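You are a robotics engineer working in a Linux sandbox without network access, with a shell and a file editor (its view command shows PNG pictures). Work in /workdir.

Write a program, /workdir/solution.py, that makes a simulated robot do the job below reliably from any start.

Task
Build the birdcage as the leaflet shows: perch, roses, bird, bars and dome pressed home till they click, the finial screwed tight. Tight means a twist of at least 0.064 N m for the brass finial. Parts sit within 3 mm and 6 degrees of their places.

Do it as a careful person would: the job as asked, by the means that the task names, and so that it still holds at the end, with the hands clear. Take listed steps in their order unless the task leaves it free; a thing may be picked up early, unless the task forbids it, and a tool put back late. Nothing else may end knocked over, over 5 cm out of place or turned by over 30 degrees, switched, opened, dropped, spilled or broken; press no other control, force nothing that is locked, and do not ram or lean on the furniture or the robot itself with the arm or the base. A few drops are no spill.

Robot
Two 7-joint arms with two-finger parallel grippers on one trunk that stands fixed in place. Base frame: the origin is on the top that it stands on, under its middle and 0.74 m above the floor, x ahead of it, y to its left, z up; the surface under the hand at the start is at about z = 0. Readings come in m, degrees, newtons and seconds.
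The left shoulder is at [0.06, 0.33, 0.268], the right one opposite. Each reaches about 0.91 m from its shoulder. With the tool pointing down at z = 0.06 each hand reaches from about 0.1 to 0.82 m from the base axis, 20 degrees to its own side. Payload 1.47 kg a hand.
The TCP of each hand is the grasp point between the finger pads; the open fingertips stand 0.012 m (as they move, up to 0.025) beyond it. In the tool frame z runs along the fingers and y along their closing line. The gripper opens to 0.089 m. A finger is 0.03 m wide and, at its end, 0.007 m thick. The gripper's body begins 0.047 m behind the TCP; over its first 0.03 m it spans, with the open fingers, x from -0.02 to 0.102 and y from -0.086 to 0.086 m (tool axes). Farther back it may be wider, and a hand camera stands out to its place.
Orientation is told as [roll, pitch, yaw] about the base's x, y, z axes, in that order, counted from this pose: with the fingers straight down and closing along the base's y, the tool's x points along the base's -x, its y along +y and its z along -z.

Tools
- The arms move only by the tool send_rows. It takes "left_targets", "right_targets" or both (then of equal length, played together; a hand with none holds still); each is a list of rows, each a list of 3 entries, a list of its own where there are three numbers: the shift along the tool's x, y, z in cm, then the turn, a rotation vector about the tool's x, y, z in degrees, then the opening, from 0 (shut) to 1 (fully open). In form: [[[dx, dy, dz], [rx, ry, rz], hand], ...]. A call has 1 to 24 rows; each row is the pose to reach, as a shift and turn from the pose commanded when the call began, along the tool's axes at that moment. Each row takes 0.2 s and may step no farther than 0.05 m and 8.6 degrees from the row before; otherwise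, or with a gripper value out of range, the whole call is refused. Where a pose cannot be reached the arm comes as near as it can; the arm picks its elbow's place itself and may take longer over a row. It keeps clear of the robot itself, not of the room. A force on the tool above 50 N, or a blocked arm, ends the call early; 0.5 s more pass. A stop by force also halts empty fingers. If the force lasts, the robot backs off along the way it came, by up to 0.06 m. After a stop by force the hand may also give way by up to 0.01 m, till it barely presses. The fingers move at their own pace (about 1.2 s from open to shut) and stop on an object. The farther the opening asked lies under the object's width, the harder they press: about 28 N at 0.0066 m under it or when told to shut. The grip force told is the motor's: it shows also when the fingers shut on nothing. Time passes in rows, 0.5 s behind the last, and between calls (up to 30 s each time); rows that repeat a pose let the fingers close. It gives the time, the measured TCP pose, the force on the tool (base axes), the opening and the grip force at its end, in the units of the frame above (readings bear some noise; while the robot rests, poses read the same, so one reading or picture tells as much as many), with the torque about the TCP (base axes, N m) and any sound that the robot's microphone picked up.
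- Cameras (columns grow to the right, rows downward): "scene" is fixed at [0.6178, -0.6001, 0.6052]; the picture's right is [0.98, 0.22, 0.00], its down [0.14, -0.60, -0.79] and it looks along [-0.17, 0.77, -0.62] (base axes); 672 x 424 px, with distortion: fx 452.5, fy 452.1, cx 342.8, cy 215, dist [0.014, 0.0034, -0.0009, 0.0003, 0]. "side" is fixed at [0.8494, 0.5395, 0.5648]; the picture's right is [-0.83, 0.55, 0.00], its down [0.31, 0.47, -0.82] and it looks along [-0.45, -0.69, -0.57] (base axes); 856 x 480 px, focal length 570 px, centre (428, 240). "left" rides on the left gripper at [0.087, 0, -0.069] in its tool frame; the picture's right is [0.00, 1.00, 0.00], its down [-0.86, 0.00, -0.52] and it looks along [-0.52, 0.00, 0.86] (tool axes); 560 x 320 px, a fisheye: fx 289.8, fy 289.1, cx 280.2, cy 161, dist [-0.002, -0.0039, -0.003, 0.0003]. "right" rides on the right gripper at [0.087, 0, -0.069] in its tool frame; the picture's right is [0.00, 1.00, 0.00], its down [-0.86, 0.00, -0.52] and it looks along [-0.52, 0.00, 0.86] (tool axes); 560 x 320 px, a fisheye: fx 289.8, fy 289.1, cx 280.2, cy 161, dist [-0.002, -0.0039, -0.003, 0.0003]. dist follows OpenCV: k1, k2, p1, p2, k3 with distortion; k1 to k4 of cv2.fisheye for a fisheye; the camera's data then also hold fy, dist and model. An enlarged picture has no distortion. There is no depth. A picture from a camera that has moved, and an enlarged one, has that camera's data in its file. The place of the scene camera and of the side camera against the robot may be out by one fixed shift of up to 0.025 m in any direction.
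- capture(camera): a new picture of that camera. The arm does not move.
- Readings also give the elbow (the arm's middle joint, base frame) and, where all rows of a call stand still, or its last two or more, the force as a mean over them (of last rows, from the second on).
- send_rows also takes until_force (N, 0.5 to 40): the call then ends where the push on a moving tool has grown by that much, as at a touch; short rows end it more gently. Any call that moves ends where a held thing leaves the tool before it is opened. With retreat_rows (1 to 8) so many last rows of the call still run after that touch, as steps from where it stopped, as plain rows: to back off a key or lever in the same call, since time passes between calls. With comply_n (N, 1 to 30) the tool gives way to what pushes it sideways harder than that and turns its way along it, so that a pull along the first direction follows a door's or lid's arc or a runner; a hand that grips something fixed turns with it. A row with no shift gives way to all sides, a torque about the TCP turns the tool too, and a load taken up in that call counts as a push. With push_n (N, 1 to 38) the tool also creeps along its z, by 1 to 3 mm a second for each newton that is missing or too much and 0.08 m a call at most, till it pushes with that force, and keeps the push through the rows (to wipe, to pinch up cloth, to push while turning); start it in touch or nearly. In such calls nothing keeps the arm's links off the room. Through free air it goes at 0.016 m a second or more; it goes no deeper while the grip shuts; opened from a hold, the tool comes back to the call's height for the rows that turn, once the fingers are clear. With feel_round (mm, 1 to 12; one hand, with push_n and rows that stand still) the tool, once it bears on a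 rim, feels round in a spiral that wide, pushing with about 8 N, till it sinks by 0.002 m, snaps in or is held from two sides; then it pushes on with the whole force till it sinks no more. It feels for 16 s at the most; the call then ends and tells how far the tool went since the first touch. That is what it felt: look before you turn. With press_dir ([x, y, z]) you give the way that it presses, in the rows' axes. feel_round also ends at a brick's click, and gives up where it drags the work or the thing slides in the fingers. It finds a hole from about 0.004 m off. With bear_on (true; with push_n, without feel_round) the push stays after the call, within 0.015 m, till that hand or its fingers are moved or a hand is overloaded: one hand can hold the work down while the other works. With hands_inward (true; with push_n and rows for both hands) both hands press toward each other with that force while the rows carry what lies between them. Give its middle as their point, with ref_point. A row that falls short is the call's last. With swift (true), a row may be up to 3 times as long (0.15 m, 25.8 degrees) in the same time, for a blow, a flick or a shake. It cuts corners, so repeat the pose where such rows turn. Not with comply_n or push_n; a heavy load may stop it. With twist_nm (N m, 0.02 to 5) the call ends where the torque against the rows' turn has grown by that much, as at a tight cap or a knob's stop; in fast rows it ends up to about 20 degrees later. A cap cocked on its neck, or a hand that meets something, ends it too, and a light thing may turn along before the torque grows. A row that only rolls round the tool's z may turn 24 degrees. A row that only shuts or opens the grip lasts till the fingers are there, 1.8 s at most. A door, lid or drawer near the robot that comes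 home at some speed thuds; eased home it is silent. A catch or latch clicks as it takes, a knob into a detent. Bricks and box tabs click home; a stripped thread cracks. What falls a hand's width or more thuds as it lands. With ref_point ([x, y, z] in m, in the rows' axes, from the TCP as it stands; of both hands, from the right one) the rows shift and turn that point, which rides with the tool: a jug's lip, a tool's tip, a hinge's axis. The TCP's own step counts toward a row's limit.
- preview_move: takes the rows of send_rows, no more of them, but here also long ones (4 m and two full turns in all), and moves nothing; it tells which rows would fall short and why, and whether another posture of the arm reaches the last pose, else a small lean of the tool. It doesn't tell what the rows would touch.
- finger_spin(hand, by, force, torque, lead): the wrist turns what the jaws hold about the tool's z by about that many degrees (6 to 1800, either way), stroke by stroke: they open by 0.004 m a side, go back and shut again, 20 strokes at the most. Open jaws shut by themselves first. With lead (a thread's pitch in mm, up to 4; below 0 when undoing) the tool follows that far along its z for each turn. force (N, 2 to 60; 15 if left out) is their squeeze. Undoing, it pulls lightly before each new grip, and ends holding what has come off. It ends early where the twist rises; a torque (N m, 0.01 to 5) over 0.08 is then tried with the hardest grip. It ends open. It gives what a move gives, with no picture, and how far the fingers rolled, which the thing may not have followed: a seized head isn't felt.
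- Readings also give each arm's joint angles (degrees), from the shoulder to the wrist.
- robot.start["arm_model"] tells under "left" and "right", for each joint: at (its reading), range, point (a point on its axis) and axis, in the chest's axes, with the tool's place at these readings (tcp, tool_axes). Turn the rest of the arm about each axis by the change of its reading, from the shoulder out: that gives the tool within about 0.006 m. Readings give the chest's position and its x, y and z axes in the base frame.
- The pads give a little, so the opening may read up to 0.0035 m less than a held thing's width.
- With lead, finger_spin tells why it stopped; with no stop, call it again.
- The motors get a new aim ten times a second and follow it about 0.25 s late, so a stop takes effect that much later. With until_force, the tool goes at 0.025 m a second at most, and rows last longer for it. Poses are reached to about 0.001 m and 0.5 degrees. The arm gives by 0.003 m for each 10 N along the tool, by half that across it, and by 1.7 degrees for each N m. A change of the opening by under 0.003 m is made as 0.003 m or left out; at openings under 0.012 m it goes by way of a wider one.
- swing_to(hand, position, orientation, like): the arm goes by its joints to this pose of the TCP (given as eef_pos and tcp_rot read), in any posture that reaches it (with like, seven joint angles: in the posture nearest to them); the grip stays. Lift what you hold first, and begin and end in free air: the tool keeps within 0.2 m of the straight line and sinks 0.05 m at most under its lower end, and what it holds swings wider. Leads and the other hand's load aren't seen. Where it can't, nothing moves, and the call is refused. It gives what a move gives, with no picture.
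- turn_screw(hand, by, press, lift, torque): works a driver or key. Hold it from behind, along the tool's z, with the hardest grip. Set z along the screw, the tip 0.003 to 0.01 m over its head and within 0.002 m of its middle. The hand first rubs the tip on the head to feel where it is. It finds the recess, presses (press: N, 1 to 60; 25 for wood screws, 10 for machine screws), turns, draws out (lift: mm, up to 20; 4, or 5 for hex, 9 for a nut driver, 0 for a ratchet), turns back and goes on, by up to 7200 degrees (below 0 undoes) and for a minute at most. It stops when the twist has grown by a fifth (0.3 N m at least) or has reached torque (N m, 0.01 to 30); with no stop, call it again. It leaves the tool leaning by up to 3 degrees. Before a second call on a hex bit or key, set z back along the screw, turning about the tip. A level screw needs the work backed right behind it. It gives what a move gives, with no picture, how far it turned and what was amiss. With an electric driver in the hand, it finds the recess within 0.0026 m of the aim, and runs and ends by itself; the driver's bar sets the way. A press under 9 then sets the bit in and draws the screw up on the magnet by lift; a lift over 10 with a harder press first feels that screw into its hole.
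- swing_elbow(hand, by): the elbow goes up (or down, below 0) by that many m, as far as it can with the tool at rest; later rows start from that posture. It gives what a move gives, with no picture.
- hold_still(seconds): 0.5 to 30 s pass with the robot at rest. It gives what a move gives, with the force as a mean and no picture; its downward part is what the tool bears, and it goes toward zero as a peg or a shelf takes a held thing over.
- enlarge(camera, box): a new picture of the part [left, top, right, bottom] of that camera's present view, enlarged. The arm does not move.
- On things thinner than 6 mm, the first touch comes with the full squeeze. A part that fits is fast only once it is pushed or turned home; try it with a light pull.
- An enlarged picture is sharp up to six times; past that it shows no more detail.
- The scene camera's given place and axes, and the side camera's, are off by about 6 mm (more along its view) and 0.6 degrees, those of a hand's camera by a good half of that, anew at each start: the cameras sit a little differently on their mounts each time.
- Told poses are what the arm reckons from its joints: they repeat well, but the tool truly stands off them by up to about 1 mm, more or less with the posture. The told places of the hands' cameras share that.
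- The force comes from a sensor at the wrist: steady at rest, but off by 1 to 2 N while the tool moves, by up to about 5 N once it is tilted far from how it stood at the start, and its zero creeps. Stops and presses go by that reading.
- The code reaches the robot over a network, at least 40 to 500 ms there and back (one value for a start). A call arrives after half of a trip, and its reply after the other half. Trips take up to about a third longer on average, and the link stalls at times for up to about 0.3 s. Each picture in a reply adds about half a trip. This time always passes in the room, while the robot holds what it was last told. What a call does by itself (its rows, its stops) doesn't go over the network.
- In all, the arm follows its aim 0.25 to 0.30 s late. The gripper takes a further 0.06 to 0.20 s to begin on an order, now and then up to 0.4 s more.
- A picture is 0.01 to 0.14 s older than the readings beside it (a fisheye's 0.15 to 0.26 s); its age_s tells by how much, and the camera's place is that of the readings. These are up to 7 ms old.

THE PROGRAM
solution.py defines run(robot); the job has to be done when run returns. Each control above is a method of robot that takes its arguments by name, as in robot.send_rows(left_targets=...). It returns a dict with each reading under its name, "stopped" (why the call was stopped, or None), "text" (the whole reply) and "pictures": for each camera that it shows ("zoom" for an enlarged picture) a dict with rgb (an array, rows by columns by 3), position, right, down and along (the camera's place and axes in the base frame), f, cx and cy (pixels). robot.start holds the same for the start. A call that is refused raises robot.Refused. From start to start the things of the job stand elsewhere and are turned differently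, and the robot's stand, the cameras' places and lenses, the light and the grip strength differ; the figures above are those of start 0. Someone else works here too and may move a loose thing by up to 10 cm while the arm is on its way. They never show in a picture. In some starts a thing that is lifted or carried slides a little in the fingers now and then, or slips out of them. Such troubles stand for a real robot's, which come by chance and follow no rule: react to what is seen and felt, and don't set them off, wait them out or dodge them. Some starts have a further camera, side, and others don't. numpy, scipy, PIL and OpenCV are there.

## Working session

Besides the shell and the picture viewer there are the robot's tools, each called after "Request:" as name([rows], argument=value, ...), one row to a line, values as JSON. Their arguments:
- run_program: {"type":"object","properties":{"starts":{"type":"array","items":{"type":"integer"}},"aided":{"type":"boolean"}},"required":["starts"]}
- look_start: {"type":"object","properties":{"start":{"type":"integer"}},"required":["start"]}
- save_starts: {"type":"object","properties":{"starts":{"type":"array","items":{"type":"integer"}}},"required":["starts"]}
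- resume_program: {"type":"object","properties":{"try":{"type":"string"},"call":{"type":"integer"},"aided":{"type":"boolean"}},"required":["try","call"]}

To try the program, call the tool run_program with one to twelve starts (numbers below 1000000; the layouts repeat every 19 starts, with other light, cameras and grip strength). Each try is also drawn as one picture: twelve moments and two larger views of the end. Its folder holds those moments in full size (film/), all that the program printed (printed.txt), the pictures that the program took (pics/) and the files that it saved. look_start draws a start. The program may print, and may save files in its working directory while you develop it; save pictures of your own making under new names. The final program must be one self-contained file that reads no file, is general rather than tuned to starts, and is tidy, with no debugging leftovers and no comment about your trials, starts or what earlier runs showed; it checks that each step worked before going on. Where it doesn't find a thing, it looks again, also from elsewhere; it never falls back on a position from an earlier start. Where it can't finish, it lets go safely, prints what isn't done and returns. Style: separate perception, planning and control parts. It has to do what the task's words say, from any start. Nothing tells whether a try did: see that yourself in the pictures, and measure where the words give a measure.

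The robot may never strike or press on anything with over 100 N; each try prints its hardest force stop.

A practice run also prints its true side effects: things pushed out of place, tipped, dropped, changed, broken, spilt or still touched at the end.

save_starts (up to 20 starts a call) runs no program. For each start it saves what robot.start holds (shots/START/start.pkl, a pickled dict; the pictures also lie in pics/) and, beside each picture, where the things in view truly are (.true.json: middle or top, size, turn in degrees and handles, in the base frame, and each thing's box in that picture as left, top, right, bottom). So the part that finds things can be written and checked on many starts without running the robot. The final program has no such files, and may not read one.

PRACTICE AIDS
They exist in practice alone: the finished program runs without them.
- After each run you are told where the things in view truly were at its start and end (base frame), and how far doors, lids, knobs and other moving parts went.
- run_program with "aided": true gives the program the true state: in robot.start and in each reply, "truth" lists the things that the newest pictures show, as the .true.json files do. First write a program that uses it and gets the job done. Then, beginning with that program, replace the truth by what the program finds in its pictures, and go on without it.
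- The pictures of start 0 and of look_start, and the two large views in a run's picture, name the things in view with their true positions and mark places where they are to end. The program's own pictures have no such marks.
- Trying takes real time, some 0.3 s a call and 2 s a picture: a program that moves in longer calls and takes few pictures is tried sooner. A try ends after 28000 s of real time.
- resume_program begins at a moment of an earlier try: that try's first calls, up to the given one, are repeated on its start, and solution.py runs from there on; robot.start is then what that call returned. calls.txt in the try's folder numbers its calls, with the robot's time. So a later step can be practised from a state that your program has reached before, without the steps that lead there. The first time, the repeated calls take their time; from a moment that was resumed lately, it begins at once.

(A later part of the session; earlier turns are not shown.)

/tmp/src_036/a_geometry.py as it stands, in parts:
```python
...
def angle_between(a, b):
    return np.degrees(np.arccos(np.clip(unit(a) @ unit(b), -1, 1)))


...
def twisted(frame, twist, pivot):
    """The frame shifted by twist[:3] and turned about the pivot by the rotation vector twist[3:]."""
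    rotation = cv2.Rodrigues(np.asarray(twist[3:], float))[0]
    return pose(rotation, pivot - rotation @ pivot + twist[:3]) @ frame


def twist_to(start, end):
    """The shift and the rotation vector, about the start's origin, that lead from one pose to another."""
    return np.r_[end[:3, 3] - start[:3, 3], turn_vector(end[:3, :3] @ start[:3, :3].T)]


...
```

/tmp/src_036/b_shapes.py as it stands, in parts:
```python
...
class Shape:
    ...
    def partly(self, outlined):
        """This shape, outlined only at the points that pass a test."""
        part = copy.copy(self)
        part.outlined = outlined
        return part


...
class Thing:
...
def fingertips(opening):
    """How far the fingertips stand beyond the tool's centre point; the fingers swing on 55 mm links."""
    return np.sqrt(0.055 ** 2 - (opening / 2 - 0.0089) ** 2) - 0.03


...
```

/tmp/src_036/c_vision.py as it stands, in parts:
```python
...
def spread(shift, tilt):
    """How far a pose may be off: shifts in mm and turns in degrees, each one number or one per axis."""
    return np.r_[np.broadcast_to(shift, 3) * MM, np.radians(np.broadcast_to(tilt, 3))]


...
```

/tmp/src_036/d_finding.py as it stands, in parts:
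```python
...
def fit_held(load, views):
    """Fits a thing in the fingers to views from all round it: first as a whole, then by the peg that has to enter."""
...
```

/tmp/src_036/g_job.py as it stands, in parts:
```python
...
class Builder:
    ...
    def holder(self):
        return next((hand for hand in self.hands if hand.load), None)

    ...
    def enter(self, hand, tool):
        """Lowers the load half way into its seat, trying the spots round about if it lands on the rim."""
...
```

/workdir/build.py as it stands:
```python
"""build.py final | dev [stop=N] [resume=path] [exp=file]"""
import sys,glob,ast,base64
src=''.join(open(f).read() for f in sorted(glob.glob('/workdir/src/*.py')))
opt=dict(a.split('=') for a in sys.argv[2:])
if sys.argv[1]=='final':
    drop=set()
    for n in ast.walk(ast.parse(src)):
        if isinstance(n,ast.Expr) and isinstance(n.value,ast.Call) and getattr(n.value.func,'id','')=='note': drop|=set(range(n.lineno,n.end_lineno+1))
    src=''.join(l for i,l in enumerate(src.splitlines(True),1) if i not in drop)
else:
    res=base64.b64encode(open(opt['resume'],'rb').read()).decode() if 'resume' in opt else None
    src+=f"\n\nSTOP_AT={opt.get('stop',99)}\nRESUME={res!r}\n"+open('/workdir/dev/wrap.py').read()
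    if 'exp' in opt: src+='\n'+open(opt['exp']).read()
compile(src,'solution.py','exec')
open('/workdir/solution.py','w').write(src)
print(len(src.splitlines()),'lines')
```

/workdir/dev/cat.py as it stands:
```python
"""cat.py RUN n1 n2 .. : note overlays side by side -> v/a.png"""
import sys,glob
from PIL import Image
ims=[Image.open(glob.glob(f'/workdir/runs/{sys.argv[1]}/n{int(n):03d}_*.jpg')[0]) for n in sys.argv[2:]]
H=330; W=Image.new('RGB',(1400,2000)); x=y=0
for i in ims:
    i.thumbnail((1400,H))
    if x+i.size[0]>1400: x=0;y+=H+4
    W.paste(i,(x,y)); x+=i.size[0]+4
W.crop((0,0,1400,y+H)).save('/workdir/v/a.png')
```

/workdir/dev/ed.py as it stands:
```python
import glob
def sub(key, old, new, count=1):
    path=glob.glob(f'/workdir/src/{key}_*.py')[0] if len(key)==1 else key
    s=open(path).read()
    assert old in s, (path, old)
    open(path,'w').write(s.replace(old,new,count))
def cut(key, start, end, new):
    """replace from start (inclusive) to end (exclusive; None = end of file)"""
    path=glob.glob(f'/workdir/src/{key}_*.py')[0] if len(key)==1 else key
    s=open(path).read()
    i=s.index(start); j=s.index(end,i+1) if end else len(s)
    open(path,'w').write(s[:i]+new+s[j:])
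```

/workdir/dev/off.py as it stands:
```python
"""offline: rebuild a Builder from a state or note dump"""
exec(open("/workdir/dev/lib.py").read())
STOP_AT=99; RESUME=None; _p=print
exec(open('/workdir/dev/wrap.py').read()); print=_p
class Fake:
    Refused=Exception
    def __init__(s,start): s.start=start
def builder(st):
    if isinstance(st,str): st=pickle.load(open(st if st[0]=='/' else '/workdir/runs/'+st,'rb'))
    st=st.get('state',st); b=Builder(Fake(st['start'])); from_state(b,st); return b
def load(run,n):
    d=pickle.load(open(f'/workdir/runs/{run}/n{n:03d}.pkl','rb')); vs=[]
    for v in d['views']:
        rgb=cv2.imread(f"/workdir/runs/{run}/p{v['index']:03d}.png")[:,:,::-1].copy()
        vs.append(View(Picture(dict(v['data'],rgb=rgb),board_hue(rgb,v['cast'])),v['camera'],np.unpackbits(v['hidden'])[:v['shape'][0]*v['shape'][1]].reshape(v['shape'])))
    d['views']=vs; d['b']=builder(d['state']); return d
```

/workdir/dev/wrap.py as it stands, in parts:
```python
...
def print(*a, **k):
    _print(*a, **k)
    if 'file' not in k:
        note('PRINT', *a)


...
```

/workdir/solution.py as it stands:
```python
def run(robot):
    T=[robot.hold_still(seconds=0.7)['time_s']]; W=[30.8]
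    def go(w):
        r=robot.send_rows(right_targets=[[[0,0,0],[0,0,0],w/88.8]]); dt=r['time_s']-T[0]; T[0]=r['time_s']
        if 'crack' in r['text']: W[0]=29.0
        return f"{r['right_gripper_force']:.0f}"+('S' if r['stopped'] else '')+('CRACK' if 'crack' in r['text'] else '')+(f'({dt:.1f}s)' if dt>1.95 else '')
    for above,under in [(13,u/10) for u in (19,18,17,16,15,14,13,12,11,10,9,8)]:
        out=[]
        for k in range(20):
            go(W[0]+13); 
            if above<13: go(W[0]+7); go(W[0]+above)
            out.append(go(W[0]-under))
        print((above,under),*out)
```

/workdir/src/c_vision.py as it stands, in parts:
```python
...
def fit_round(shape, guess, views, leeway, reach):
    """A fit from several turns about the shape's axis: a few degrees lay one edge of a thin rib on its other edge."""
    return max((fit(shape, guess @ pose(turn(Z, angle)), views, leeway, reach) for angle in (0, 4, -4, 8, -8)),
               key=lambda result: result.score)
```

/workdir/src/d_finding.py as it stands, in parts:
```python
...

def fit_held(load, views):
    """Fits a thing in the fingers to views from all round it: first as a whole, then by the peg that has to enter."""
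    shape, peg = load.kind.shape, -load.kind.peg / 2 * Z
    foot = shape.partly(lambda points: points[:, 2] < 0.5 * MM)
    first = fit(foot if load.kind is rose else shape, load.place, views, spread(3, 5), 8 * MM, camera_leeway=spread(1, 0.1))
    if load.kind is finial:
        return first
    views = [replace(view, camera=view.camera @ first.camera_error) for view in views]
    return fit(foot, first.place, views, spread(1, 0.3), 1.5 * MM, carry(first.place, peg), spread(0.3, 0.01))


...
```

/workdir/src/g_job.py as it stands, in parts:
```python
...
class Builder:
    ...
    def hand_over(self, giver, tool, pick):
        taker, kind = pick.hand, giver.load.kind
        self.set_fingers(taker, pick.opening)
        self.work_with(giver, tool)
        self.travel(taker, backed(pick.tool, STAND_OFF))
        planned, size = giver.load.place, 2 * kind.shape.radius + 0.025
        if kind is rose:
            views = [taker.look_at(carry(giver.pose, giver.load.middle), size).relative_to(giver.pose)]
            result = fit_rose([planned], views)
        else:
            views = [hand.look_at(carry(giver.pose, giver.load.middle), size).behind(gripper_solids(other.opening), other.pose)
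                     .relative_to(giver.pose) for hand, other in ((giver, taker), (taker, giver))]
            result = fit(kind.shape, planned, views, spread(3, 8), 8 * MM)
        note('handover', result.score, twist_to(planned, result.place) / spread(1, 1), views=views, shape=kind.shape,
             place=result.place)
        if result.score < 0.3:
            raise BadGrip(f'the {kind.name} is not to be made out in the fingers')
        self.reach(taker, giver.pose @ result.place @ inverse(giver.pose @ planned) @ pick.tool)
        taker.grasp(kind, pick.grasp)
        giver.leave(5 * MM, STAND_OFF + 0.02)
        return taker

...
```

```bash
cd /workdir; python3 dev/cat.py 036_start143 5 6; grep -h " handover " runs/036*/log.txt | awk '{printf "%s ",substr($5,1,4)}'
```

```text
0.80 0.86 0.80 0.85 0.74 0.81 0.84 0.32 0.48 0.71 0.75 0.71 0.86 0.29 0.59 0.59 0.82 0.79 0.97 0.77 0.82 0.65 0.88 0.63 0.74 0.87 0.71 0.78 0.18 0.73 0.88 0.84 0.76 
```

View /workdir/v/a.png

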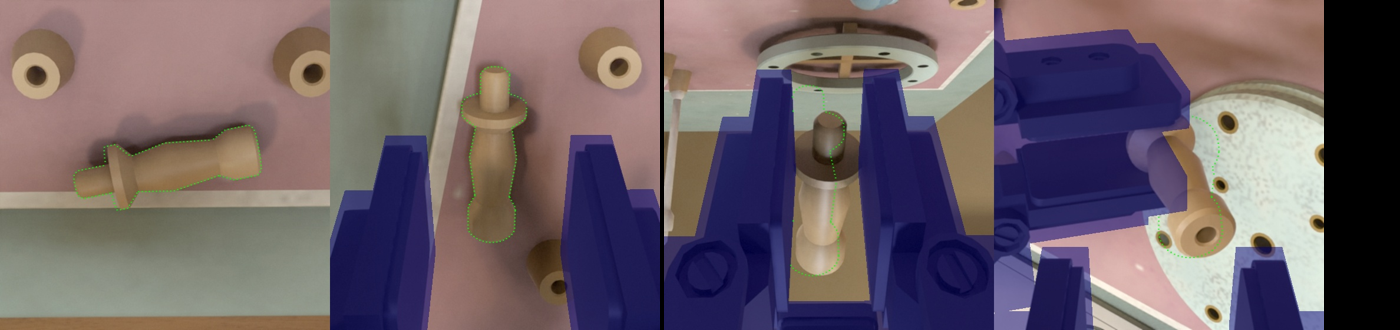

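```bash
cd /workdir; cat > dev/t58.py <<'E'
exec(open("/workdir/dev/off.py").read())
import glob,re,sys,os
for log in sorted(glob.glob('/workdir/runs/03[2-6]_*/log.txt')):
    run=log.split('/')[-2]
    for l in open(log):
        w=l.split()
        if len(w)>5 and (w[3]=='handover' and float(w[4])<0.62 or w[3]=='gauge' and float(w[5])<0.62 and w[4] not in('ring','dome')):
            n=int(re.findall(r'\[(\d+)\]$',l.strip())[0]); d=load(run,n); b=d['b']; h=b.holder(); L=h.load
            if L.kind is rose and w[3]=='handover': continue
            out=[]
            for a in (0,8,-8,16,-16,24,-24):
                p=twisted(L.place,np.r_[ORIGIN,np.radians(a)*Y],(fingertips(h.opening)-4*MM)*Z)
                r=fit(L.kind.shape,p,d['views'],spread((3,1,3),(4,8,4)),8*MM) if w[3]=='handover' else fit_held(Thing(L.kind,p),d['views'])
                out.append((r.score,a,(twist_to(L.place,r.place)/spread(1,1)).round(1)))
            print(run,n,w[3],L.kind.name,(w[4] if w[3]=='handover' else w[5])[:4],' '.join(f'{o[0]:.2f}' for o in out),max(out,key=lambda o:o[0])[2])
E
python3 dev/t58.py
```

```text
035_start114 67 handover bar 0.58 0.59 0.40 0.46 0.18 0.31 0.20 0.36 [ 0.3  0.1 -1.1 -0.5  0.2  0.2]
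035_start116 12 handover perch 0.59 0.58 0.56 0.59 0.40 0.20 0.27 0.28 [-0.7  0.1  1.7  0.1  1.  -0.2]
035_start131 65 handover bar 0.29 0.29 0.27 0.42 0.12 0.63 0.26 0.73 [  0.1  -0.1  -8.6   0.3 -22.2   0.2]
035_start131 72 handover bar 0.54 0.53 0.42 0.45 0.23 0.32 0.21 0.25 [-1.8 -0.1 -0.2 -0.4  0.4  0.1]
036_start135 69 handover bar 0.32 0.48 0.66 0.23 0.27 0.21 0.23 0.21 [ 0.7 -0.2 -1.6  0.3  7.2 -0.3]
036_start135 70 handover bar 0.48 0.48 0.66 0.26 0.37 0.38 0.24 0.22 [ 1.1 -0.1 -2.1  0.3  7.1 -0.1]
036_start136 74 handover bar 0.29 0.50 0.65 0.38 0.29 0.40 0.22 0.26 [ 1.4  0.  -0.1  0.1  5.3 -0.2]
036_start136 78 handover bar 0.59 0.60 0.51 0.55 0.30 0.52 0.23 0.21 [ 0.3  0.7 -1.   0.1  0.8  0.8]
036_start137 6 handover perch 0.59 0.59 0.59 0.59 0.29 0.34 0.19 0.28 [ 0.4 -0.1  3.1 -0.3  7.   0.6]
036_start142 12 gauge rose 0.46 0.47 0.43 0.49 0.48 0.65 0.54 0.84 [  5.2  -0.5   0.2  -0.8 -24.6  -0.1]
036_start143 6 handover perch 0.18 0.15 0.47 0.09 0.65 0.04 0.66 0.22 [-1.4  0.1  0.3  0.4 13.4  3.4]
```

```bash
cd /workdir; W=150 ./B 036_start142 | grep -A8 "gauge rose 0.46"; PYTHONPATH=dev python3 - <<'E'
from ed import *
sub('c',"for angle in (0, 4, -4, 8, -8)),","for angle in range(-20, 21, 4)),")
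sub('d','''def fit_held(load, views):
    """Fits a thing in the fingers to views from all round it: first as a whole, then by the peg that has to enter."""
    shape, peg = load.kind.shape, -load.kind.peg / 2 * Z
    foot = shape.partly(lambda points: points[:, 2] < 0.5 * MM)
    first = fit(foot if load.kind is rose else shape, load.place, views, spread(3, 5), 8 * MM, camera_leeway=spread(1, 0.1))
''','''def fit_swung(shape, guess, views, **options):
    """A fit, in the tool's frame, of a thing that may have swung round the line between the pads."""
    def fitted(angle):
        swung = twisted(guess, np.r_[ORIGIN, np.radians(angle) * Y], 20 * MM * Z)
        return fit(shape, swung, views, spread((3, 1.5, 3), (4, 6, 4)), 8 * MM, **options)

    first = fitted(0)
    best = max(map(fitted, (8, -8, 16, -16, 24, -24, 32, -32)), key=lambda fit: fit.score) if first.score < 0.7 else first
    return best if best.score > first.score + 0.05 else first


def fit_held(load, views):
    """Fits a thing in the fingers to views from all round it: first as a whole, then by the peg that has to enter."""
    shape, peg = load.kind.shape, -load.kind.peg / 2 * Z
    foot = shape.partly(lambda points: points[:, 2] < 0.5 * MM)
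    first = fit_swung(foot if load.kind is rose else shape, load.place, views, camera_leeway=spread(1, 0.1))
''')
sub('g',"result = fit(kind.shape, planned, views, spread(3, 8), 8 * MM)","result = fit_swung(kind.shape, planned, views)")
E
cat > dev/t59.py <<'E'
exec(open("/workdir/dev/off.py").read())
import glob,re,sys,os
from multiprocessing import Pool
def one(log):
    run=log.split('/')[-2]; res=[]
    for l in open(log):
        w=l.split()
        if len(w)>5 and (w[3]=='handover' or w[3]=='gauge' and w[4] not in('ring','dome')):
            n=int(re.findall(r'\[(\d+)\]$',l.strip())[0]); d=load(run,n); b=d['b']; h=b.holder(); L=h.load
            if L.kind is rose and w[3]=='handover': continue
            r=fit_swung(L.kind.shape,L.place,d['views']) if w[3]=='handover' else fit_held(L,d['views'])
            old=float(w[4] if w[3]=='handover' else w[5]); dv=twist_to(d['place'],r.place)/spread(1,1)
            big=np.linalg.norm(dv[:3])>(1 if w[3]=='handover' else .3) or angle_between(d['place'][:3,2],r.place[:3,2])>2 or abs(old-r.score)>.06
            res.append((big,f"{run} {n} {w[3]} {L.kind.name} {old:.2f}->{r.score:.2f} {dv.round(1)}"))
    return res
with Pool(6) as p: out=sum(p.map(one,sorted(glob.glob('/workdir/runs/036_*/log.txt'))),[])
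print(len(out)); [print(o[1]) for o in out if o[0]]
E
nproc; time python3 dev/t59.py
```

```text
152 gauge rose 0.4662947 [ 2.01 -0.48 -0.24 -0.5 0.63 0.04] [ 0.0188 0.0002 -0.0007 -0. 0.0001 0. ] [012]
160 sight 0.958524 [ 0.41 1.63 0.14 0.15 -0.16 -0.74] [013]
162 peck [0. 0. 0.] 0.2763 [0.1 0.3 1.5] [0.14 0.04 8.73]
165 peck [0. 0. 0.] 0.5763 [-0.4 -0.1 1.7] [0.34 0.34 8.43]
168 peck [0.6 0. 0. ] 0.6763 [-0.4 -0.1 1.8] [0.54 0.34 8.33]
171 peck [-0.6 0. 0. ] 1.776 [-0.5 0.2 0.7] [-0.46 0.54 7.23]
174 peck [0.3 0.5196 0. ] 2.476 [-0.5 0.7 0.8] [-0.26 0.54 6.53]
177 peck [-0.3 -0.5196 0. ] 3.176 [-0.2 0.8 1.3] [ 0.04 -0.26 5.83]
180 peck [-0.3 0.5196 0. ] 3.876 [-0.5 -0.1 1.5] [-0.36 -0.06 5.13]
2
190
036_start135 69 handover bar 0.33->0.66 [ 1.3 -0.1 -1.8  1.   5.3  2.2]
036_start135 70 handover bar 0.48->0.70 [ 1.   0.  -1.5 -0.1  5.7 -0.8]
036_start136 74 handover bar 0.30->0.65 [ 1.  -0.3 -2.1  0.3  3.3  3.3]
036_start138 21 handover bird 0.79->0.78 [ 0.  -0.1  0.4  0.7 -2.   0.6]
036_start140 6 handover perch 0.65->0.72 [-1.  -0.   0.5  0.2  0.2  0. ]
036_start142 12 gauge rose 0.47->0.93 [  3.8   0.2   0.7   0.9 -31.    0.2]
036_start143 6 handover perch 0.18->0.66 [-1.6  4.8 -7.7 -2.1 14.3  4.2]
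real	0m33.179s
user	0m58.562s
sys	0m4.772s
```

```bash
cd /workdir && ls && wc -l src/*.py && python3 build.py final && wc -l solution.py && python3 -c "import ast;ast.parse(open('solution.py').read())"
```

```text
B
L
build.py
dev
dump.py
grid.py
pics
runs
shots
solution.py
src
src_030
start0
v
x
   104 src/a_geometry.py
   182 src/b_shapes.py
   287 src/c_vision.py
   480 src/d_finding.py
   517 src/e_planning.py
   244 src/f_control.py
   403 src/g_job.py
  2217 total
2189 lines
2189 solution.py
```

```bash
cd /workdir && cat src/a_geometry.py src/b_shapes.py src/c_vision.py
```

```text
"""Builds the birdcage: perch, roses, bird, bars, ring, dome and finial, in the leaflet's order.

The file has six parts: geometry, the shapes of the parts, perception, planning, control and the job.
Lengths are in metres and angles in degrees, except in the shapes, which are given in millimetres.
"""
import contextlib
import copy
import functools
import heapq
import itertools
from dataclasses import dataclass, replace

import cv2
import numpy as np
from scipy.spatial import cKDTree
from scipy.spatial.transform import Rotation
from scipy.stats import theilslopes

# ======================================================================================================
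# Geometry: a pose is a 4 x 4 matrix
# ======================================================================================================

MM = 0.001
X, Y, Z = np.eye(3)
ORIGIN = np.zeros(3)
FINGERS_DOWN = np.diag([-1.0, 1.0, -1.0])


def unit(vector):
    vector = np.asarray(vector, float)
    return vector / np.linalg.norm(vector)


def turn(axis, angle):
    return cv2.Rodrigues(unit(axis) * np.radians(angle))[0]


def turn_vector(rotation):
    return Rotation.from_matrix(rotation).as_rotvec()


def heading(angle):
    return turn(Z, angle)[:, 0]


def bearing(vector):
    return np.degrees(np.arctan2(vector[1], vector[0]))


def angle_between(a, b):
    return np.degrees(np.arccos(np.clip(unit(a) @ unit(b), -1, 1)))


def axes(z, x):
    """The rotation with this z axis whose x axis lies nearest to x."""
    z = unit(z)
    x = unit(x - z * (z @ x))
    return np.column_stack([x, np.cross(z, x), z])


def pose(rotation=np.eye(3), position=ORIGIN):
    result = np.eye(4)
    result[:3, :3], result[:3, 3] = rotation, position
    return result


def inverse(frame):
    return pose(frame[:3, :3].T, -frame[:3, :3].T @ frame[:3, 3])


def carry(frame, points):
    return np.asarray(points) @ frame[:3, :3].T + frame[:3, 3]


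def shifted(frame, shift):
    return pose(frame[:3, :3], frame[:3, 3] + shift)


def twisted(frame, twist, pivot):
    """The frame shifted by twist[:3] and turned about the pivot by the rotation vector twist[3:]."""
    rotation = cv2.Rodrigues(np.asarray(twist[3:], float))[0]
    return pose(rotation, pivot - rotation @ pivot + twist[:3]) @ frame


def twist_to(start, end):
    """The shift and the rotation vector, about the start's origin, that lead from one pose to another."""
    return np.r_[end[:3, 3] - start[:3, 3], turn_vector(end[:3, :3] @ start[:3, :3].T)]


def turned_from(start, end):
    """How far one pose is turned against another, clockwise as seen from above: from -45 to 315 degrees."""
    return (bearing(start[:3, 0]) - bearing(end[:3, 0]) + 45) % 360 - 45


def between(start, end, share):
    return twisted(start, twist_to(start, end) * share, start[:3, 3])


def fingers_down(position, yaw):
    return pose(turn(Z, yaw) @ FINGERS_DOWN, position)


def backed(tool, distance):
    return shifted(tool, -distance * tool[:3, 2])


# ======================================================================================================
# Shapes: unions of convex solids, each given by points on its surface. A part's origin is the middle of
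# the face with which it bears on its seat, and its z axis points up when it is fitted.
# ======================================================================================================

class Shape:
    """solids make the outline; each of the rings is a centre and the radii of level circles that show there."""

    def __init__(self, solids, rings=(), known_by_rings=False):
        self.solids = [np.asarray(solid) * MM for solid in solids]
        self.rings = [(np.array(centre) * MM, np.array(radii) * MM) for centre, *radii in rings]
        self.known_by_rings = known_by_rings
        points = np.vstack(self.solids)
        self.middle = (points.min(0) + points.max(0)) / 2
        self.radius = np.linalg.norm(points - self.middle, axis=1).max()
        self.cloud = thinned(points, 2 * MM)
        self.outlined = lambda points: True

    def partly(self, outlined):
        """This shape, outlined only at the points that pass a test."""
        part = copy.copy(self)
        part.outlined = outlined
        return part


def thinned(points, spacing):
    return points[np.unique(np.round(points / spacing), axis=0, return_index=True)[1]]


def circle(radius, height, count=48):
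    angles = np.linspace(0, 2 * np.pi, count, endpoint=False)
    return np.column_stack([radius * np.cos(angles), radius * np.sin(angles), np.full(count, height)])


def lathe(*profile, count=48):
    """A convex solid of revolution through these (height, radius) pairs."""
    heights, radii = np.array(profile, float).T
    levels = np.union1d(heights, np.arange(heights[0], heights[-1], 4))
    return np.vstack([circle(np.interp(z, heights, radii), z, count) for z in levels])


def ellipsoid(centre, radii, pitch=0, count=500):
    heights = np.linspace(-1, 1, count)
    angles = np.arange(count) * np.pi * (3 - np.sqrt(5))
    widths = np.sqrt(1 - heights ** 2)
    ball = np.column_stack([widths * np.cos(angles), widths * np.sin(angles), heights])
    return (ball * radii) @ turn(Y, pitch).T + centre


def rod(start, end, radius, end_radius=None):
    along = np.subtract(end, start)
    profile = (0, radius), (np.linalg.norm(along), radius if end_radius is None else end_radius)
    return carry(pose(axes(along, Y), start), lathe(*profile, count=16))


def block(low, high, spacing):
    """Points on the faces of a box."""
    ticks = [np.linspace(a, b, int(abs(b - a) / spacing) + 2) for a, b in zip(low, high)]
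    points = np.stack(np.meshgrid(*ticks), axis=-1).reshape(-1, 3)
    return points[np.any((points == low) | (points == high), axis=1)]


def annulus(inner, outer, bottom, top, pieces=24):
    edges = [circle(radius, z, 4 * pieces) for radius in (inner, outer) for z in (bottom, top)]
    return [np.vstack([np.roll(edge, -4 * piece, 0)[:5] for edge in edges]) for piece in range(pieces)]


def spun(points, angles):
    return [np.asarray(points) @ turn(Z, angle).T for angle in angles]


# The plinth's x axis points to the side on which the roses stand.
BAR_ANGLES = 22.5 + 45 * np.arange(8)
BAR_HOLES = spun([52, 0, 0], BAR_ANGLES)
ROSE_HOLES = [np.array([19.9, side * 21, 0]) for side in (-1, 1)]

PLINTH_BODY = [np.vstack([lathe((-17, 63), (-4, 63), (0, 60.5), count=96)] + [circle(r, 0) for r in range(5, 60, 5)])]
PLINTH_HOLES = ([(ORIGIN, 4.15, 5.55)] + [(hole, 2.2, 3.65) for hole in ROSE_HOLES]
                + [(hole, 3.1, 4.55) for hole in BAR_HOLES])
PLINTH = Shape(PLINTH_BODY)
PERCH = Shape([lathe((-10, 2.9), (-8.9, 3.95), (0, 3.95)), lathe((0, 9), (2.8, 9), (6.5, 5)),
               lathe((6.5, 5), (16.4, 6.75), (29.5, 5)), lathe((29.5, 5), (33.5, 7), (40, 7), (41, 6.1))])
ROSE = Shape([lathe((-9, 1.1), (-7.9, 1.9), (0, 1.9)), lathe((0, 4.8), (1, 5)),
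              lathe((1.5, 14), (3, 15.3), (8, 13), (13, 5))])
BIRD = Shape([lathe((-9, 1.1), (-7.9, 1.9), (0, 1.9)), lathe((0, 5), (3, 5)),
              ellipsoid((0, 0, 12.2), (17.4, 10.8, 11)), ellipsoid((-12.3, 0, 24.2), (7.45, 7.45, 7.45)),
              rod((-18, 0, 24.2), (-24.7, 0, 24.2), 2, 0.2), ellipsoid((20, 0, 20), (11.9, 5.9, 2.2), -32)]
             + [ellipsoid((3.4, side * 8.3, 14.5), (11.5, 3, 5.2), -14) for side in (-1, 1)])
BAR = Shape([lathe((-10, 2), (-9, 2.95), (0, 2.95)), lathe((0, 5), (3.7, 5), (6.5, 3.2)), lathe((6.5, 3), (88, 3)),
             lathe((88, 3), (93, 6), (99.3, 6), (100, 5.3)), lathe((100, 2.95), (107, 2.95), (110, 1.5))])
RING = Shape(annulus(43, 61, 0, 9), [((0, 0, 9), 43.3), ((0, 0, 9), 60.5)]
             + [(hole + (0, 0, 9), 3.4) for hole in BAR_HOLES], True)
RIB = [(45 * np.cos(angle), 0, 3.3 + 45 * np.sin(angle)) for angle in np.radians(np.linspace(0, 78, 7))]
DOME = Shape(annulus(40, 42.8, -7, 0) + annulus(40, 48, 0, 3.2)
             + [piece for ends in zip(RIB, RIB[1:]) for piece in spun(rod(*ends, 1.6), BAR_ANGLES)]
             + [lathe((45, 11), (61, 11), (62, 10)), lathe((62, 3), (70, 3), (71, 2.2))],
             [((0, 0, 3.2), 40), ((0, 0, 62), 10), ((0, 0, 71), 2.2)])
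FINIAL = Shape([lathe((0, 9.3), (3, 12), (12, 12), (22, 3)), lathe((22, 3), (27, 1))])
STAND = Shape([lathe((-14, 9), (0, 6.5))], [(ORIGIN, 6.5)])


@dataclass(frozen=True, eq=False)
class Kind:
    name: str
    shape: Shape
    colour: str
    count: int
    period: int          # the turn about its z axis after which it looks the same; 0 for a round thing
    rests: tuple         # the ways it may rest: (what is up in its own frame, mm above the surface)
    peg: float = 0.0     # how far it reaches into its seat
    entry: float = 4.5 * MM      # the depth from which on it is surely in the seat and not on its rim
    force: float = 30.0          # the most newtons with which it is pressed home

    def alike(self, place, step=15):
        """All the poses that can't be told from this one."""
        if not self.period:
            place = pose(axes(place[:3, 2], Z + X / 20), place[:3, 3])
        return [place @ pose(turn(Z, angle)) for angle in range(0, 360, self.period or step)]


plinth = Kind('plinth', PLINTH, 'mint', 1, 0, ((Z, 0),))
ring = Kind('ring', RING, 'mint', 1, 45, ((Z, 8), (Z, 0)), 10 * MM, force=8)
dome = Kind('dome', DOME, 'white', 1, 45, ((Z, 0), ((0.78, 0, -0.63), 0)), 7 * MM, 3.2 * MM)
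bird = Kind('bird', BIRD, 'blue', 1, 360,
            ((Z, 5), *(((-0.07, side * 0.94, tilt), 0) for side in (-1, 1) for tilt in (-0.35, 0.35))), 9 * MM)
rose = Kind('rose', ROSE, 'mauve green', 2, 0,
            ((Z, 0), (Z, 5), ((0.65, 0, 0.76), 0), ((0.53, 0, -0.85), 0), (-Z, 0)), 9 * MM, 3.5 * MM, 14)
finial = Kind('finial', FINIAL, 'brass', 1, 0, ((Z, 0), (X, 0), ((0.79, 0, -0.61), 0)), 9 * MM, 2 * MM)
perch = Kind('perch', PERCH, 'wood', 1, 0, (((1, 0, -0.055), 0),), 10 * MM)
bar = Kind('bar', BAR, 'white', 8, 0, ((X, 0),), 10 * MM)
stand = Kind('stand', STAND, 'wood', 24, 0, ((Z, 0),))

# What each part is fitted to, in the plinth's frame.
HOLES = Shape(PLINTH_BODY, PLINTH_HOLES, True)
HOSTS = {perch: HOLES, rose: HOLES, bird: HOLES, bar: HOLES,
         ring: Shape([solid / MM + hole for hole in BAR_HOLES for solid in BAR.solids[2:]]),
         dome: Shape(annulus(43, 61, 100, 109), [(hole + (0, 0, 109), 3.4) for hole in BAR_HOLES], True),
         finial: Shape([solid / MM + (0, 0, 109) for solid in DOME.solids], [((0, 0, 171), 10), ((0, 0, 180), 2.2)])}

BOARD_HEIGHT, PLINTH_TOP = 11 * MM, 28 * MM
LEAFLET_HEIGHT, LEAFLET_SLOPE = 0.27, 1.45
FULL_OPENING = 0.0888


@dataclass(eq=False)
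class Thing:
    kind: Kind
    place: np.ndarray
    score: float = 0.0

    @property
    def middle(self):
        return carry(self.place, self.kind.shape.middle)

    @property
    def cloud(self):
        return carry(self.place, self.kind.shape.cloud)


def fingertips(opening):
    """How far the fingertips stand beyond the tool's centre point; the fingers swing on 55 mm links."""
    return np.sqrt(0.055 ** 2 - (opening / 2 - 0.0089) ** 2) - 0.03


@functools.lru_cache(maxsize=None)
def gripper_boxes(opening):
    """The lowest and highest corners of boxes, in the tool's frame, that together hold the gripper."""
    tip, pad = fingertips(opening) / MM, opening / 2 / MM
    knuckle, knuckle_height = (np.interp(opening, (0, 0.03, FULL_OPENING), at) for at in ((55, 69, 89), (-25, -34, -54)))
    side = [((-16, pad, tip - 42), (16, pad + 6.5, tip)), ((-10, pad, tip - 50), (10, pad + 13.5, tip - 9)),
            ((-16, pad, -80), (16, pad + 30, tip - 42)), ((-17, pad, -95), (17, knuckle, knuckle_height))]
    other_side = [((low[0], -high[1], low[2]), (high[0], -low[1], high[2])) for low, high in side]
    body = [((-24, -54, -80), (32, 54, -45)), ((-41, -54, -190), (41, 54, -80)), ((-59, -19, -123), (-30, 19, -79)),
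            ((30, -16, -130), (80, 16, -85)), ((74, -16, -105), (112, 16, -64))]
    return np.array(side + other_side + body) * MM


@functools.lru_cache(maxsize=None)
def gripper_solids(opening):
    return [block(low, high, 6 * MM) for low, high in gripper_boxes(opening)]


# ======================================================================================================
# Perception, part 1: pictures, and fitting the outline of a shape to the edges in them
# ======================================================================================================

DIRECTIONS = 12       # edge directions told apart when searching
CLEAR_EDGE = 2.0      # change of colour per pixel from which on an edge counts in full
COLOURS = (           # log(red / green) and log(blue / green), less those of the pink board
    ('pink', 0, 0), ('pink', 0.09, -0.01), ('mint', -0.35, -0.08), ('mint', -0.33, -0.03), ('white', -0.22, -0.05),
    ('white', -0.13, -0.09), ('white', -0.275, -0.02), ('blue', -0.44, 0.09), ('mauve', -0.07, 0.22), ('mauve', 0.1, 0.14),
    ('mauve', 0.1, 0.35), ('green', -0.33, -0.52), ('wood', -0.07, -0.28), ('wood', 0.04, -0.38), ('brass', 0, -0.8))
PALE = 'white', 'mint'     # what an overexposed pixel may be


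def hues(rgb):
    logs = np.log(cv2.GaussianBlur(rgb.astype(np.float32), (0, 0), 0.8) + 4)
    return logs[..., ::2] - logs[..., 1:2]


def board_hue(rgb, expected=None):
    """The hue of the pink board in a picture, which stands for the cast of the camera and the light.

    With none expected, the board has to fill a good part of the picture.
    """
    seen = hues(rgb)[::3, ::3].reshape(-1, 2)
    if expected is None:
        expected = np.median(seen[seen.sum(1) > np.percentile(seen.sum(1), 70)], axis=0)
    pinkish = np.all(np.abs(seen - expected - (0.03, -0.02)) < (0.17, 0.14), axis=1)
    return np.median(seen[pinkish], axis=0) if pinkish.mean() > 0.08 else expected


class Picture:
    """The colours and the edges of one picture, and the lens that took it."""

    def __init__(self, data, cast):
        lab = cv2.cvtColor(data['rgb'].astype(np.float32) / 255, cv2.COLOR_RGB2Lab)
        self.size = np.array(lab.shape[1::-1])
        self.focal = np.array([data['f'], data.get('fy', data['f'])])
        self.centre = np.array([data['cx'], data['cy']])
        self.fisheye = np.array(data['dist']) if data.get('model') == 'fisheye' else None
        self.smooth = cv2.GaussianBlur(lab * np.float32([1, 2, 2]), (0, 0), 0.9)
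        red, blue = np.moveaxis(hues(data['rgb']) - np.float32(cast), 2, 0)
        self._colours = np.uint8(np.argmin([(red - colour[1]) ** 2 + (blue - colour[2]) ** 2 for colour in COLOURS], axis=0))
        self._overexposed = (data['rgb'][..., 1] > 248) & (self._colours != [colour[0] for colour in COLOURS].index('blue'))
        self._edges = {}

    def coloured(self, names):
        return np.array([colour[0] in names.split() for colour in COLOURS])[self._colours] | self._overexposed & (names in PALE)

    def bent(self, angle):
        return angle * np.polyval(np.r_[self.fisheye[::-1], 1], angle ** 2)

    def project(self, points):
        if self.fisheye is None:
            flat = points[:, :2] / np.maximum(points[:, 2:], MM)
        else:
            across = np.maximum(np.hypot(points[:, 0], points[:, 1]), 1e-9)
            flat = points[:, :2] * (self.bent(np.minimum(np.arctan2(across, points[:, 2]), 1.4)) / across)[:, None]
        return flat * self.focal + self.centre

    def rays(self, pixels):
        flat = (pixels - self.centre) / self.focal
        if self.fisheye is not None:
            angle = seen = np.maximum(np.linalg.norm(flat, axis=1), 1e-9)
            for _ in range(4):
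                angle = angle + seen - self.bent(angle)
            flat = flat * (np.tan(angle) / seen)[:, None]
        return np.column_stack([flat, np.ones(len(flat))])

    def contains(self, pixels, margin=2):
        return np.all((pixels >= margin) & (pixels < self.size - margin - 1), axis=-1)

    def edges(self, cell):
        """For each direction, how clear (0 to 255) an edge across it lies in each cell of so many pixels."""
        if cell not in self._edges:
            dx, dy = (cv2.Sobel(self.smooth, -1, *order, scale=1 / 8) for order in ((1, 0), (0, 1)))
            xx, xy, yy = (cv2.blur((a * b).sum(2), (3, 3)) for a, b in ((dx, dx), (dx, dy), (dy, dy)))
            strength = np.sqrt(np.abs(xx + yy)) + 1e-6
            cosine, sine = (xx - yy) / strength ** 2, 2 * xy / strength ** 2
            maps = []
            for angle in np.arange(DIRECTIONS) * 2 * np.pi / DIRECTIONS:
                agrees = np.clip(3 * (cosine * np.float32(np.cos(angle)) + sine * np.float32(np.sin(angle))) - 1.6, 0, 1)
                clear = agrees * strength ** 2 / (strength ** 2 + CLEAR_EDGE ** 2)
                maps.append(np.uint8(255 * cv2.blur(clear, (cell | 1, cell | 1))[::cell, ::cell] + 0.5))
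            self._edges[cell] = np.array(maps)
        return self._edges[cell]


@dataclass
class View:
    """A picture, the pose of its camera, and a mask of what stands in front of the things looked for."""
    picture: Picture
    camera: np.ndarray
    hidden: np.ndarray

    def project(self, points):
        return self.picture.project(carry(inverse(self.camera), np.atleast_2d(points)))

    def pixel_size(self, point):
        return np.linalg.norm(point - self.camera[:3, 3]) / self.picture.focal[0]

    def shows(self, pixels):
        return self.picture.contains(pixels) & (looked_up(self.hidden, pixels) == 0)

    def ray(self, pixel):
        return unit(self.camera[:3, :3] @ self.picture.rays(pixel[None])[0])

    def relative_to(self, frame):
        return replace(self, camera=inverse(frame) @ self.camera)

    def silhouette(self, solids, place, depth=np.inf):
        mask = np.zeros(self.hidden.shape, np.uint8)
        for solid in solids:
            local = carry(inverse(self.camera) @ place, solid)
            local = local[(local[:, 2] > 5 * MM) & (np.linalg.norm(local, axis=1) < depth)]
            if len(local) > 2:
                hull = cv2.convexHull(np.clip(self.picture.project(local), -9000, 9000).astype(np.float32))
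                cv2.fillConvexPoly(mask, np.round(hull * 16).astype(np.int32), 1, shift=4)
        return mask

    def behind(self, solids, place, margin=1.5 * MM, depth=np.inf):
        """This view, with these solids, as far as they are nearer than depth, added to what hides."""
        width = 2 * int(margin / self.pixel_size(place[:3, 3]) + 1.5) + 1
        return replace(self, hidden=self.hidden | cv2.dilate(self.silhouette(solids, place, depth), np.ones((width, width))))


def looked_up(image, pixels):
    columns, rows = np.moveaxis(np.clip(np.round(pixels).astype(int), 0, np.array(image.shape[1::-1]) - 1), -1, 0)
    return image[rows, columns]


def sampled(image, pixels):
    return cv2.remap(image, pixels.astype(np.float32), None, cv2.INTER_LINEAR, borderMode=cv2.BORDER_REPLICATE)


def along_polygon(points, pixels, spacing):
    """Evenly spaced places on a closed polygon: their points in space, their pixels and their normals."""
    sides = np.roll(pixels, -1, 0) - pixels
    lengths = np.linalg.norm(sides, axis=1) + 1e-9
    ends = np.cumsum(lengths)
    places = np.arange(spacing / 2, ends[-1], spacing)
    side = np.searchsorted(ends, places)
    share = (1 - (ends[side] - places) / lengths[side])[:, None]
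    return (points[side] + share * (np.roll(points, -1, 0) - points)[side], pixels[side] + share * sides[side],
            sides[side, ::-1] * (1, -1) / lengths[side, None])


def border(solids, local, view, spacing):
    """The curve round the silhouette of solids that have this pose in the camera's frame."""
    covered, borders = np.zeros(view.hidden.shape, np.uint8), []
    for solid in solids:
        pixels = np.clip(view.picture.project(carry(local, solid)), -2000, 2000)
        hull = cv2.convexHull(pixels.astype(np.float32), returnPoints=False)[:, 0]
        cv2.fillConvexPoly(covered, np.round(pixels[hull] * 16).astype(np.int32), 1, shift=4)
        borders.append(along_polygon(solid[hull], pixels[hull], spacing))
    return chosen(joined(borders), lambda _, pixels, normals: looked_up(covered, pixels + 2 * normals) == 0)


def outline(shape, place, view):
    """The visible curves of a shape, each as points in its own frame, their pixels and their normals."""
    local = inverse(view.camera) @ place
    spacing = max(2.0, 0.5 * MM / view.pixel_size(carry(place, shape.middle)))
    curves = []
    for centre, radii in shape.rings:
        if inverse(local)[2, 3] > centre[2]:
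            circles = [circle(radius, 0, 48 if radius < 20 * MM else 128) + centre for radius in radii]
            curves.append(joined([along_polygon(points, view.picture.project(carry(local, points)), spacing)
                                  for points in circles]))
    if not (curves and shape.known_by_rings):
        curves.append(border(shape.solids, local, view, spacing))
    return [chosen(curve, lambda points, pixels, _: view.shows(pixels) & shape.outlined(points)) for curve in curves]


def joined(curves):
    return tuple(map(np.vstack, zip(*curves)))


def chosen(curve, test):
    keep = test(*curve)
    return tuple(column[keep] for column in curve)


def best_shift(view, pixels, normals, reach, pixel_size):
    """The shift in the picture, up to reach, that lays most of an outline on edges, and how much it lays."""
    cell = int(np.clip(0.6 * MM / pixel_size, 1, 4))
    maps = view.picture.edges(cell)
    every = max(1, len(pixels) // 200)
    steps = np.arange(-int(reach / pixel_size / cell + 1), int(reach / pixel_size / cell + 1) + 1)
    direction = np.round(np.arctan2(normals[::every, 1], normals[::every, 0]) / np.pi * DIRECTIONS).astype(int)
    cells = np.round(pixels[::every] / cell).astype(int)
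    columns = np.clip(cells[:, 0, None, None] + steps[None, None, :], 0, maps.shape[2] - 1)
    rows = np.clip(cells[:, 1, None, None] + steps[None, :, None], 0, maps.shape[1] - 1)
    scores = maps[direction[:, None, None] % DIRECTIONS, rows, columns].mean(0) / 255
    row, column = np.unravel_index(np.argmax(scores), scores.shape)
    return steps[[column, row]] * cell, scores[row, column]


def nearest_edges(view, pixels, normals, reach):
    """How far along each normal the clearest near edge lies (pixels), and how clear it is (0 to 1)."""
    steps = np.arange(-int(2 * reach) - 3, int(2 * reach) + 4) / 2
    across = pixels[:, None] + steps[:, None] * normals[:, None]
    sideways = (normals[:, ::-1] * (1, -1))[:, None]
    left, middle, right = (sampled(view.picture.smooth, across + side * sideways) for side in (-1.5, 0, 1.5))
    profile = (left + middle + right) / 3
    change = np.linalg.norm(profile[:, 2:] - profile[:, :-2], axis=2)
    askew = np.linalg.norm(left - right, axis=2)[:, 1:-1] / 3
    inner = change[:, 1:-1]
    peaks = (inner >= change[:, :-2]) & (inner > change[:, 2:])
    worth = np.maximum(inner - askew[:, 1:-1], 0) * peaks
    best = np.argmax(np.sqrt(worth) * np.exp(-0.5 * (steps[2:-2] / reach) ** 2), axis=1)
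    index = np.arange(len(best))
    before, peak, after = (change[index, best + step] for step in range(3))
    offset = steps[2:-2][best] + np.clip(0.25 * (after - before) / np.maximum(2 * peak - before - after, 1e-6), -0.5, 0.5)
    worth = worth[index, best]
    return offset, worth ** 2 / (worth ** 2 + CLEAR_EDGE ** 2)


def spread(shift, tilt):
    """How far a pose may be off: shifts in mm and turns in degrees, each one number or one per axis."""
    return np.r_[np.broadcast_to(shift, 3) * MM, np.radians(np.broadcast_to(tilt, 3))]


FIXED = spread(1e-3, 1e-3)


@dataclass
class Fit:
    place: np.ndarray
    score: float                  # the share of the visible outline that lies on edges
    camera_error: np.ndarray      # a correction that all the cameras share, in their own axes


def fit(shape, guess, views, leeway, reach=4 * MM, pivot=None, camera_leeway=FIXED):
    """The pose near the guess at which the shape's outline lies best on the edges of all the views."""
    pivot = carry(guess, shape.middle) if pivot is None else pivot
    scale = np.r_[leeway, camera_leeway]
    free = np.flatnonzero(scale > np.r_[FIXED, FIXED])
    state = np.zeros(12)

    def placed(state):
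        values = state * scale
        return twisted(guess, values[:6], pivot), twisted(np.eye(4), values[6:], ORIGIN)

    def misses(state, matches):
        place, error = placed(state)
        return np.concatenate([
            ((view.picture.project(carry(inverse(view.camera @ error) @ place, points)) - pixels) * normals).sum(1) / noise
            for view, points, pixels, normals, _, noise in matches])

    def matched(stage):
        place, error = placed(state)
        for view in views:
            seen, size = replace(view, camera=view.camera @ error), view.pixel_size(pivot)
            curves = outline(shape, place, seen)
            for points, pixels, normals in curves if stage == 'by curve' else [joined(curves)]:
                if len(points) < 10:
                    continue
                if stage in ('as a whole', 'by curve'):
                    shift, _ = best_shift(seen, pixels, normals, reach if stage == 'as a whole' else 2.5 * MM, size)
                    yield view, points, pixels + shift, normals, np.ones(len(points)), max(MM / size, 2)
                else:
                    width = max(stage / size, 1.5)
                    offsets, clear = nearest_edges(seen, pixels, normals, width)
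                    yield view, points, pixels + offsets[:, None] * normals, normals, clear, width / 2

    for stage in ['as a whole', 'by curve' if shape.known_by_rings else 1.5 * MM, MM, 0.7 * MM, 0.5 * MM, 0.35 * MM]:
        matches = list(matched(stage))
        if not matches:
            return Fit(guess, 0.0, np.eye(4))
        clear = np.concatenate([match[4] for match in matches])
        for step in range(3):
            miss = misses(state, matches)
            if step == 0:
                slopes = np.column_stack([misses(state + 1e-3 * np.eye(12)[i], matches) - miss for i in free]) / 1e-3
            weights = 0.2 * clear / (1 if step == 0 and isinstance(stage, str) else 1 + miss ** 2) ** 2
            state[free] -= np.linalg.solve(slopes.T @ (slopes * weights[:, None]) + np.eye(len(free)),
                                           slopes.T @ (weights * miss) + state[free])
    on_edges = clear * (np.abs(misses(state, matches)) < 2)
    place, error = placed(state)
    return Fit(place, on_edges.mean(), error)


def fit_round(shape, guess, views, leeway, reach):
    """A fit from several turns about the shape's axis: a few degrees lay one edge of a thin rib on its other edge."""
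    return max((fit(shape, guess @ pose(turn(Z, angle)), views, leeway, reach) for angle in range(-20, 21, 4)),
               key=lambda result: result.score)
```

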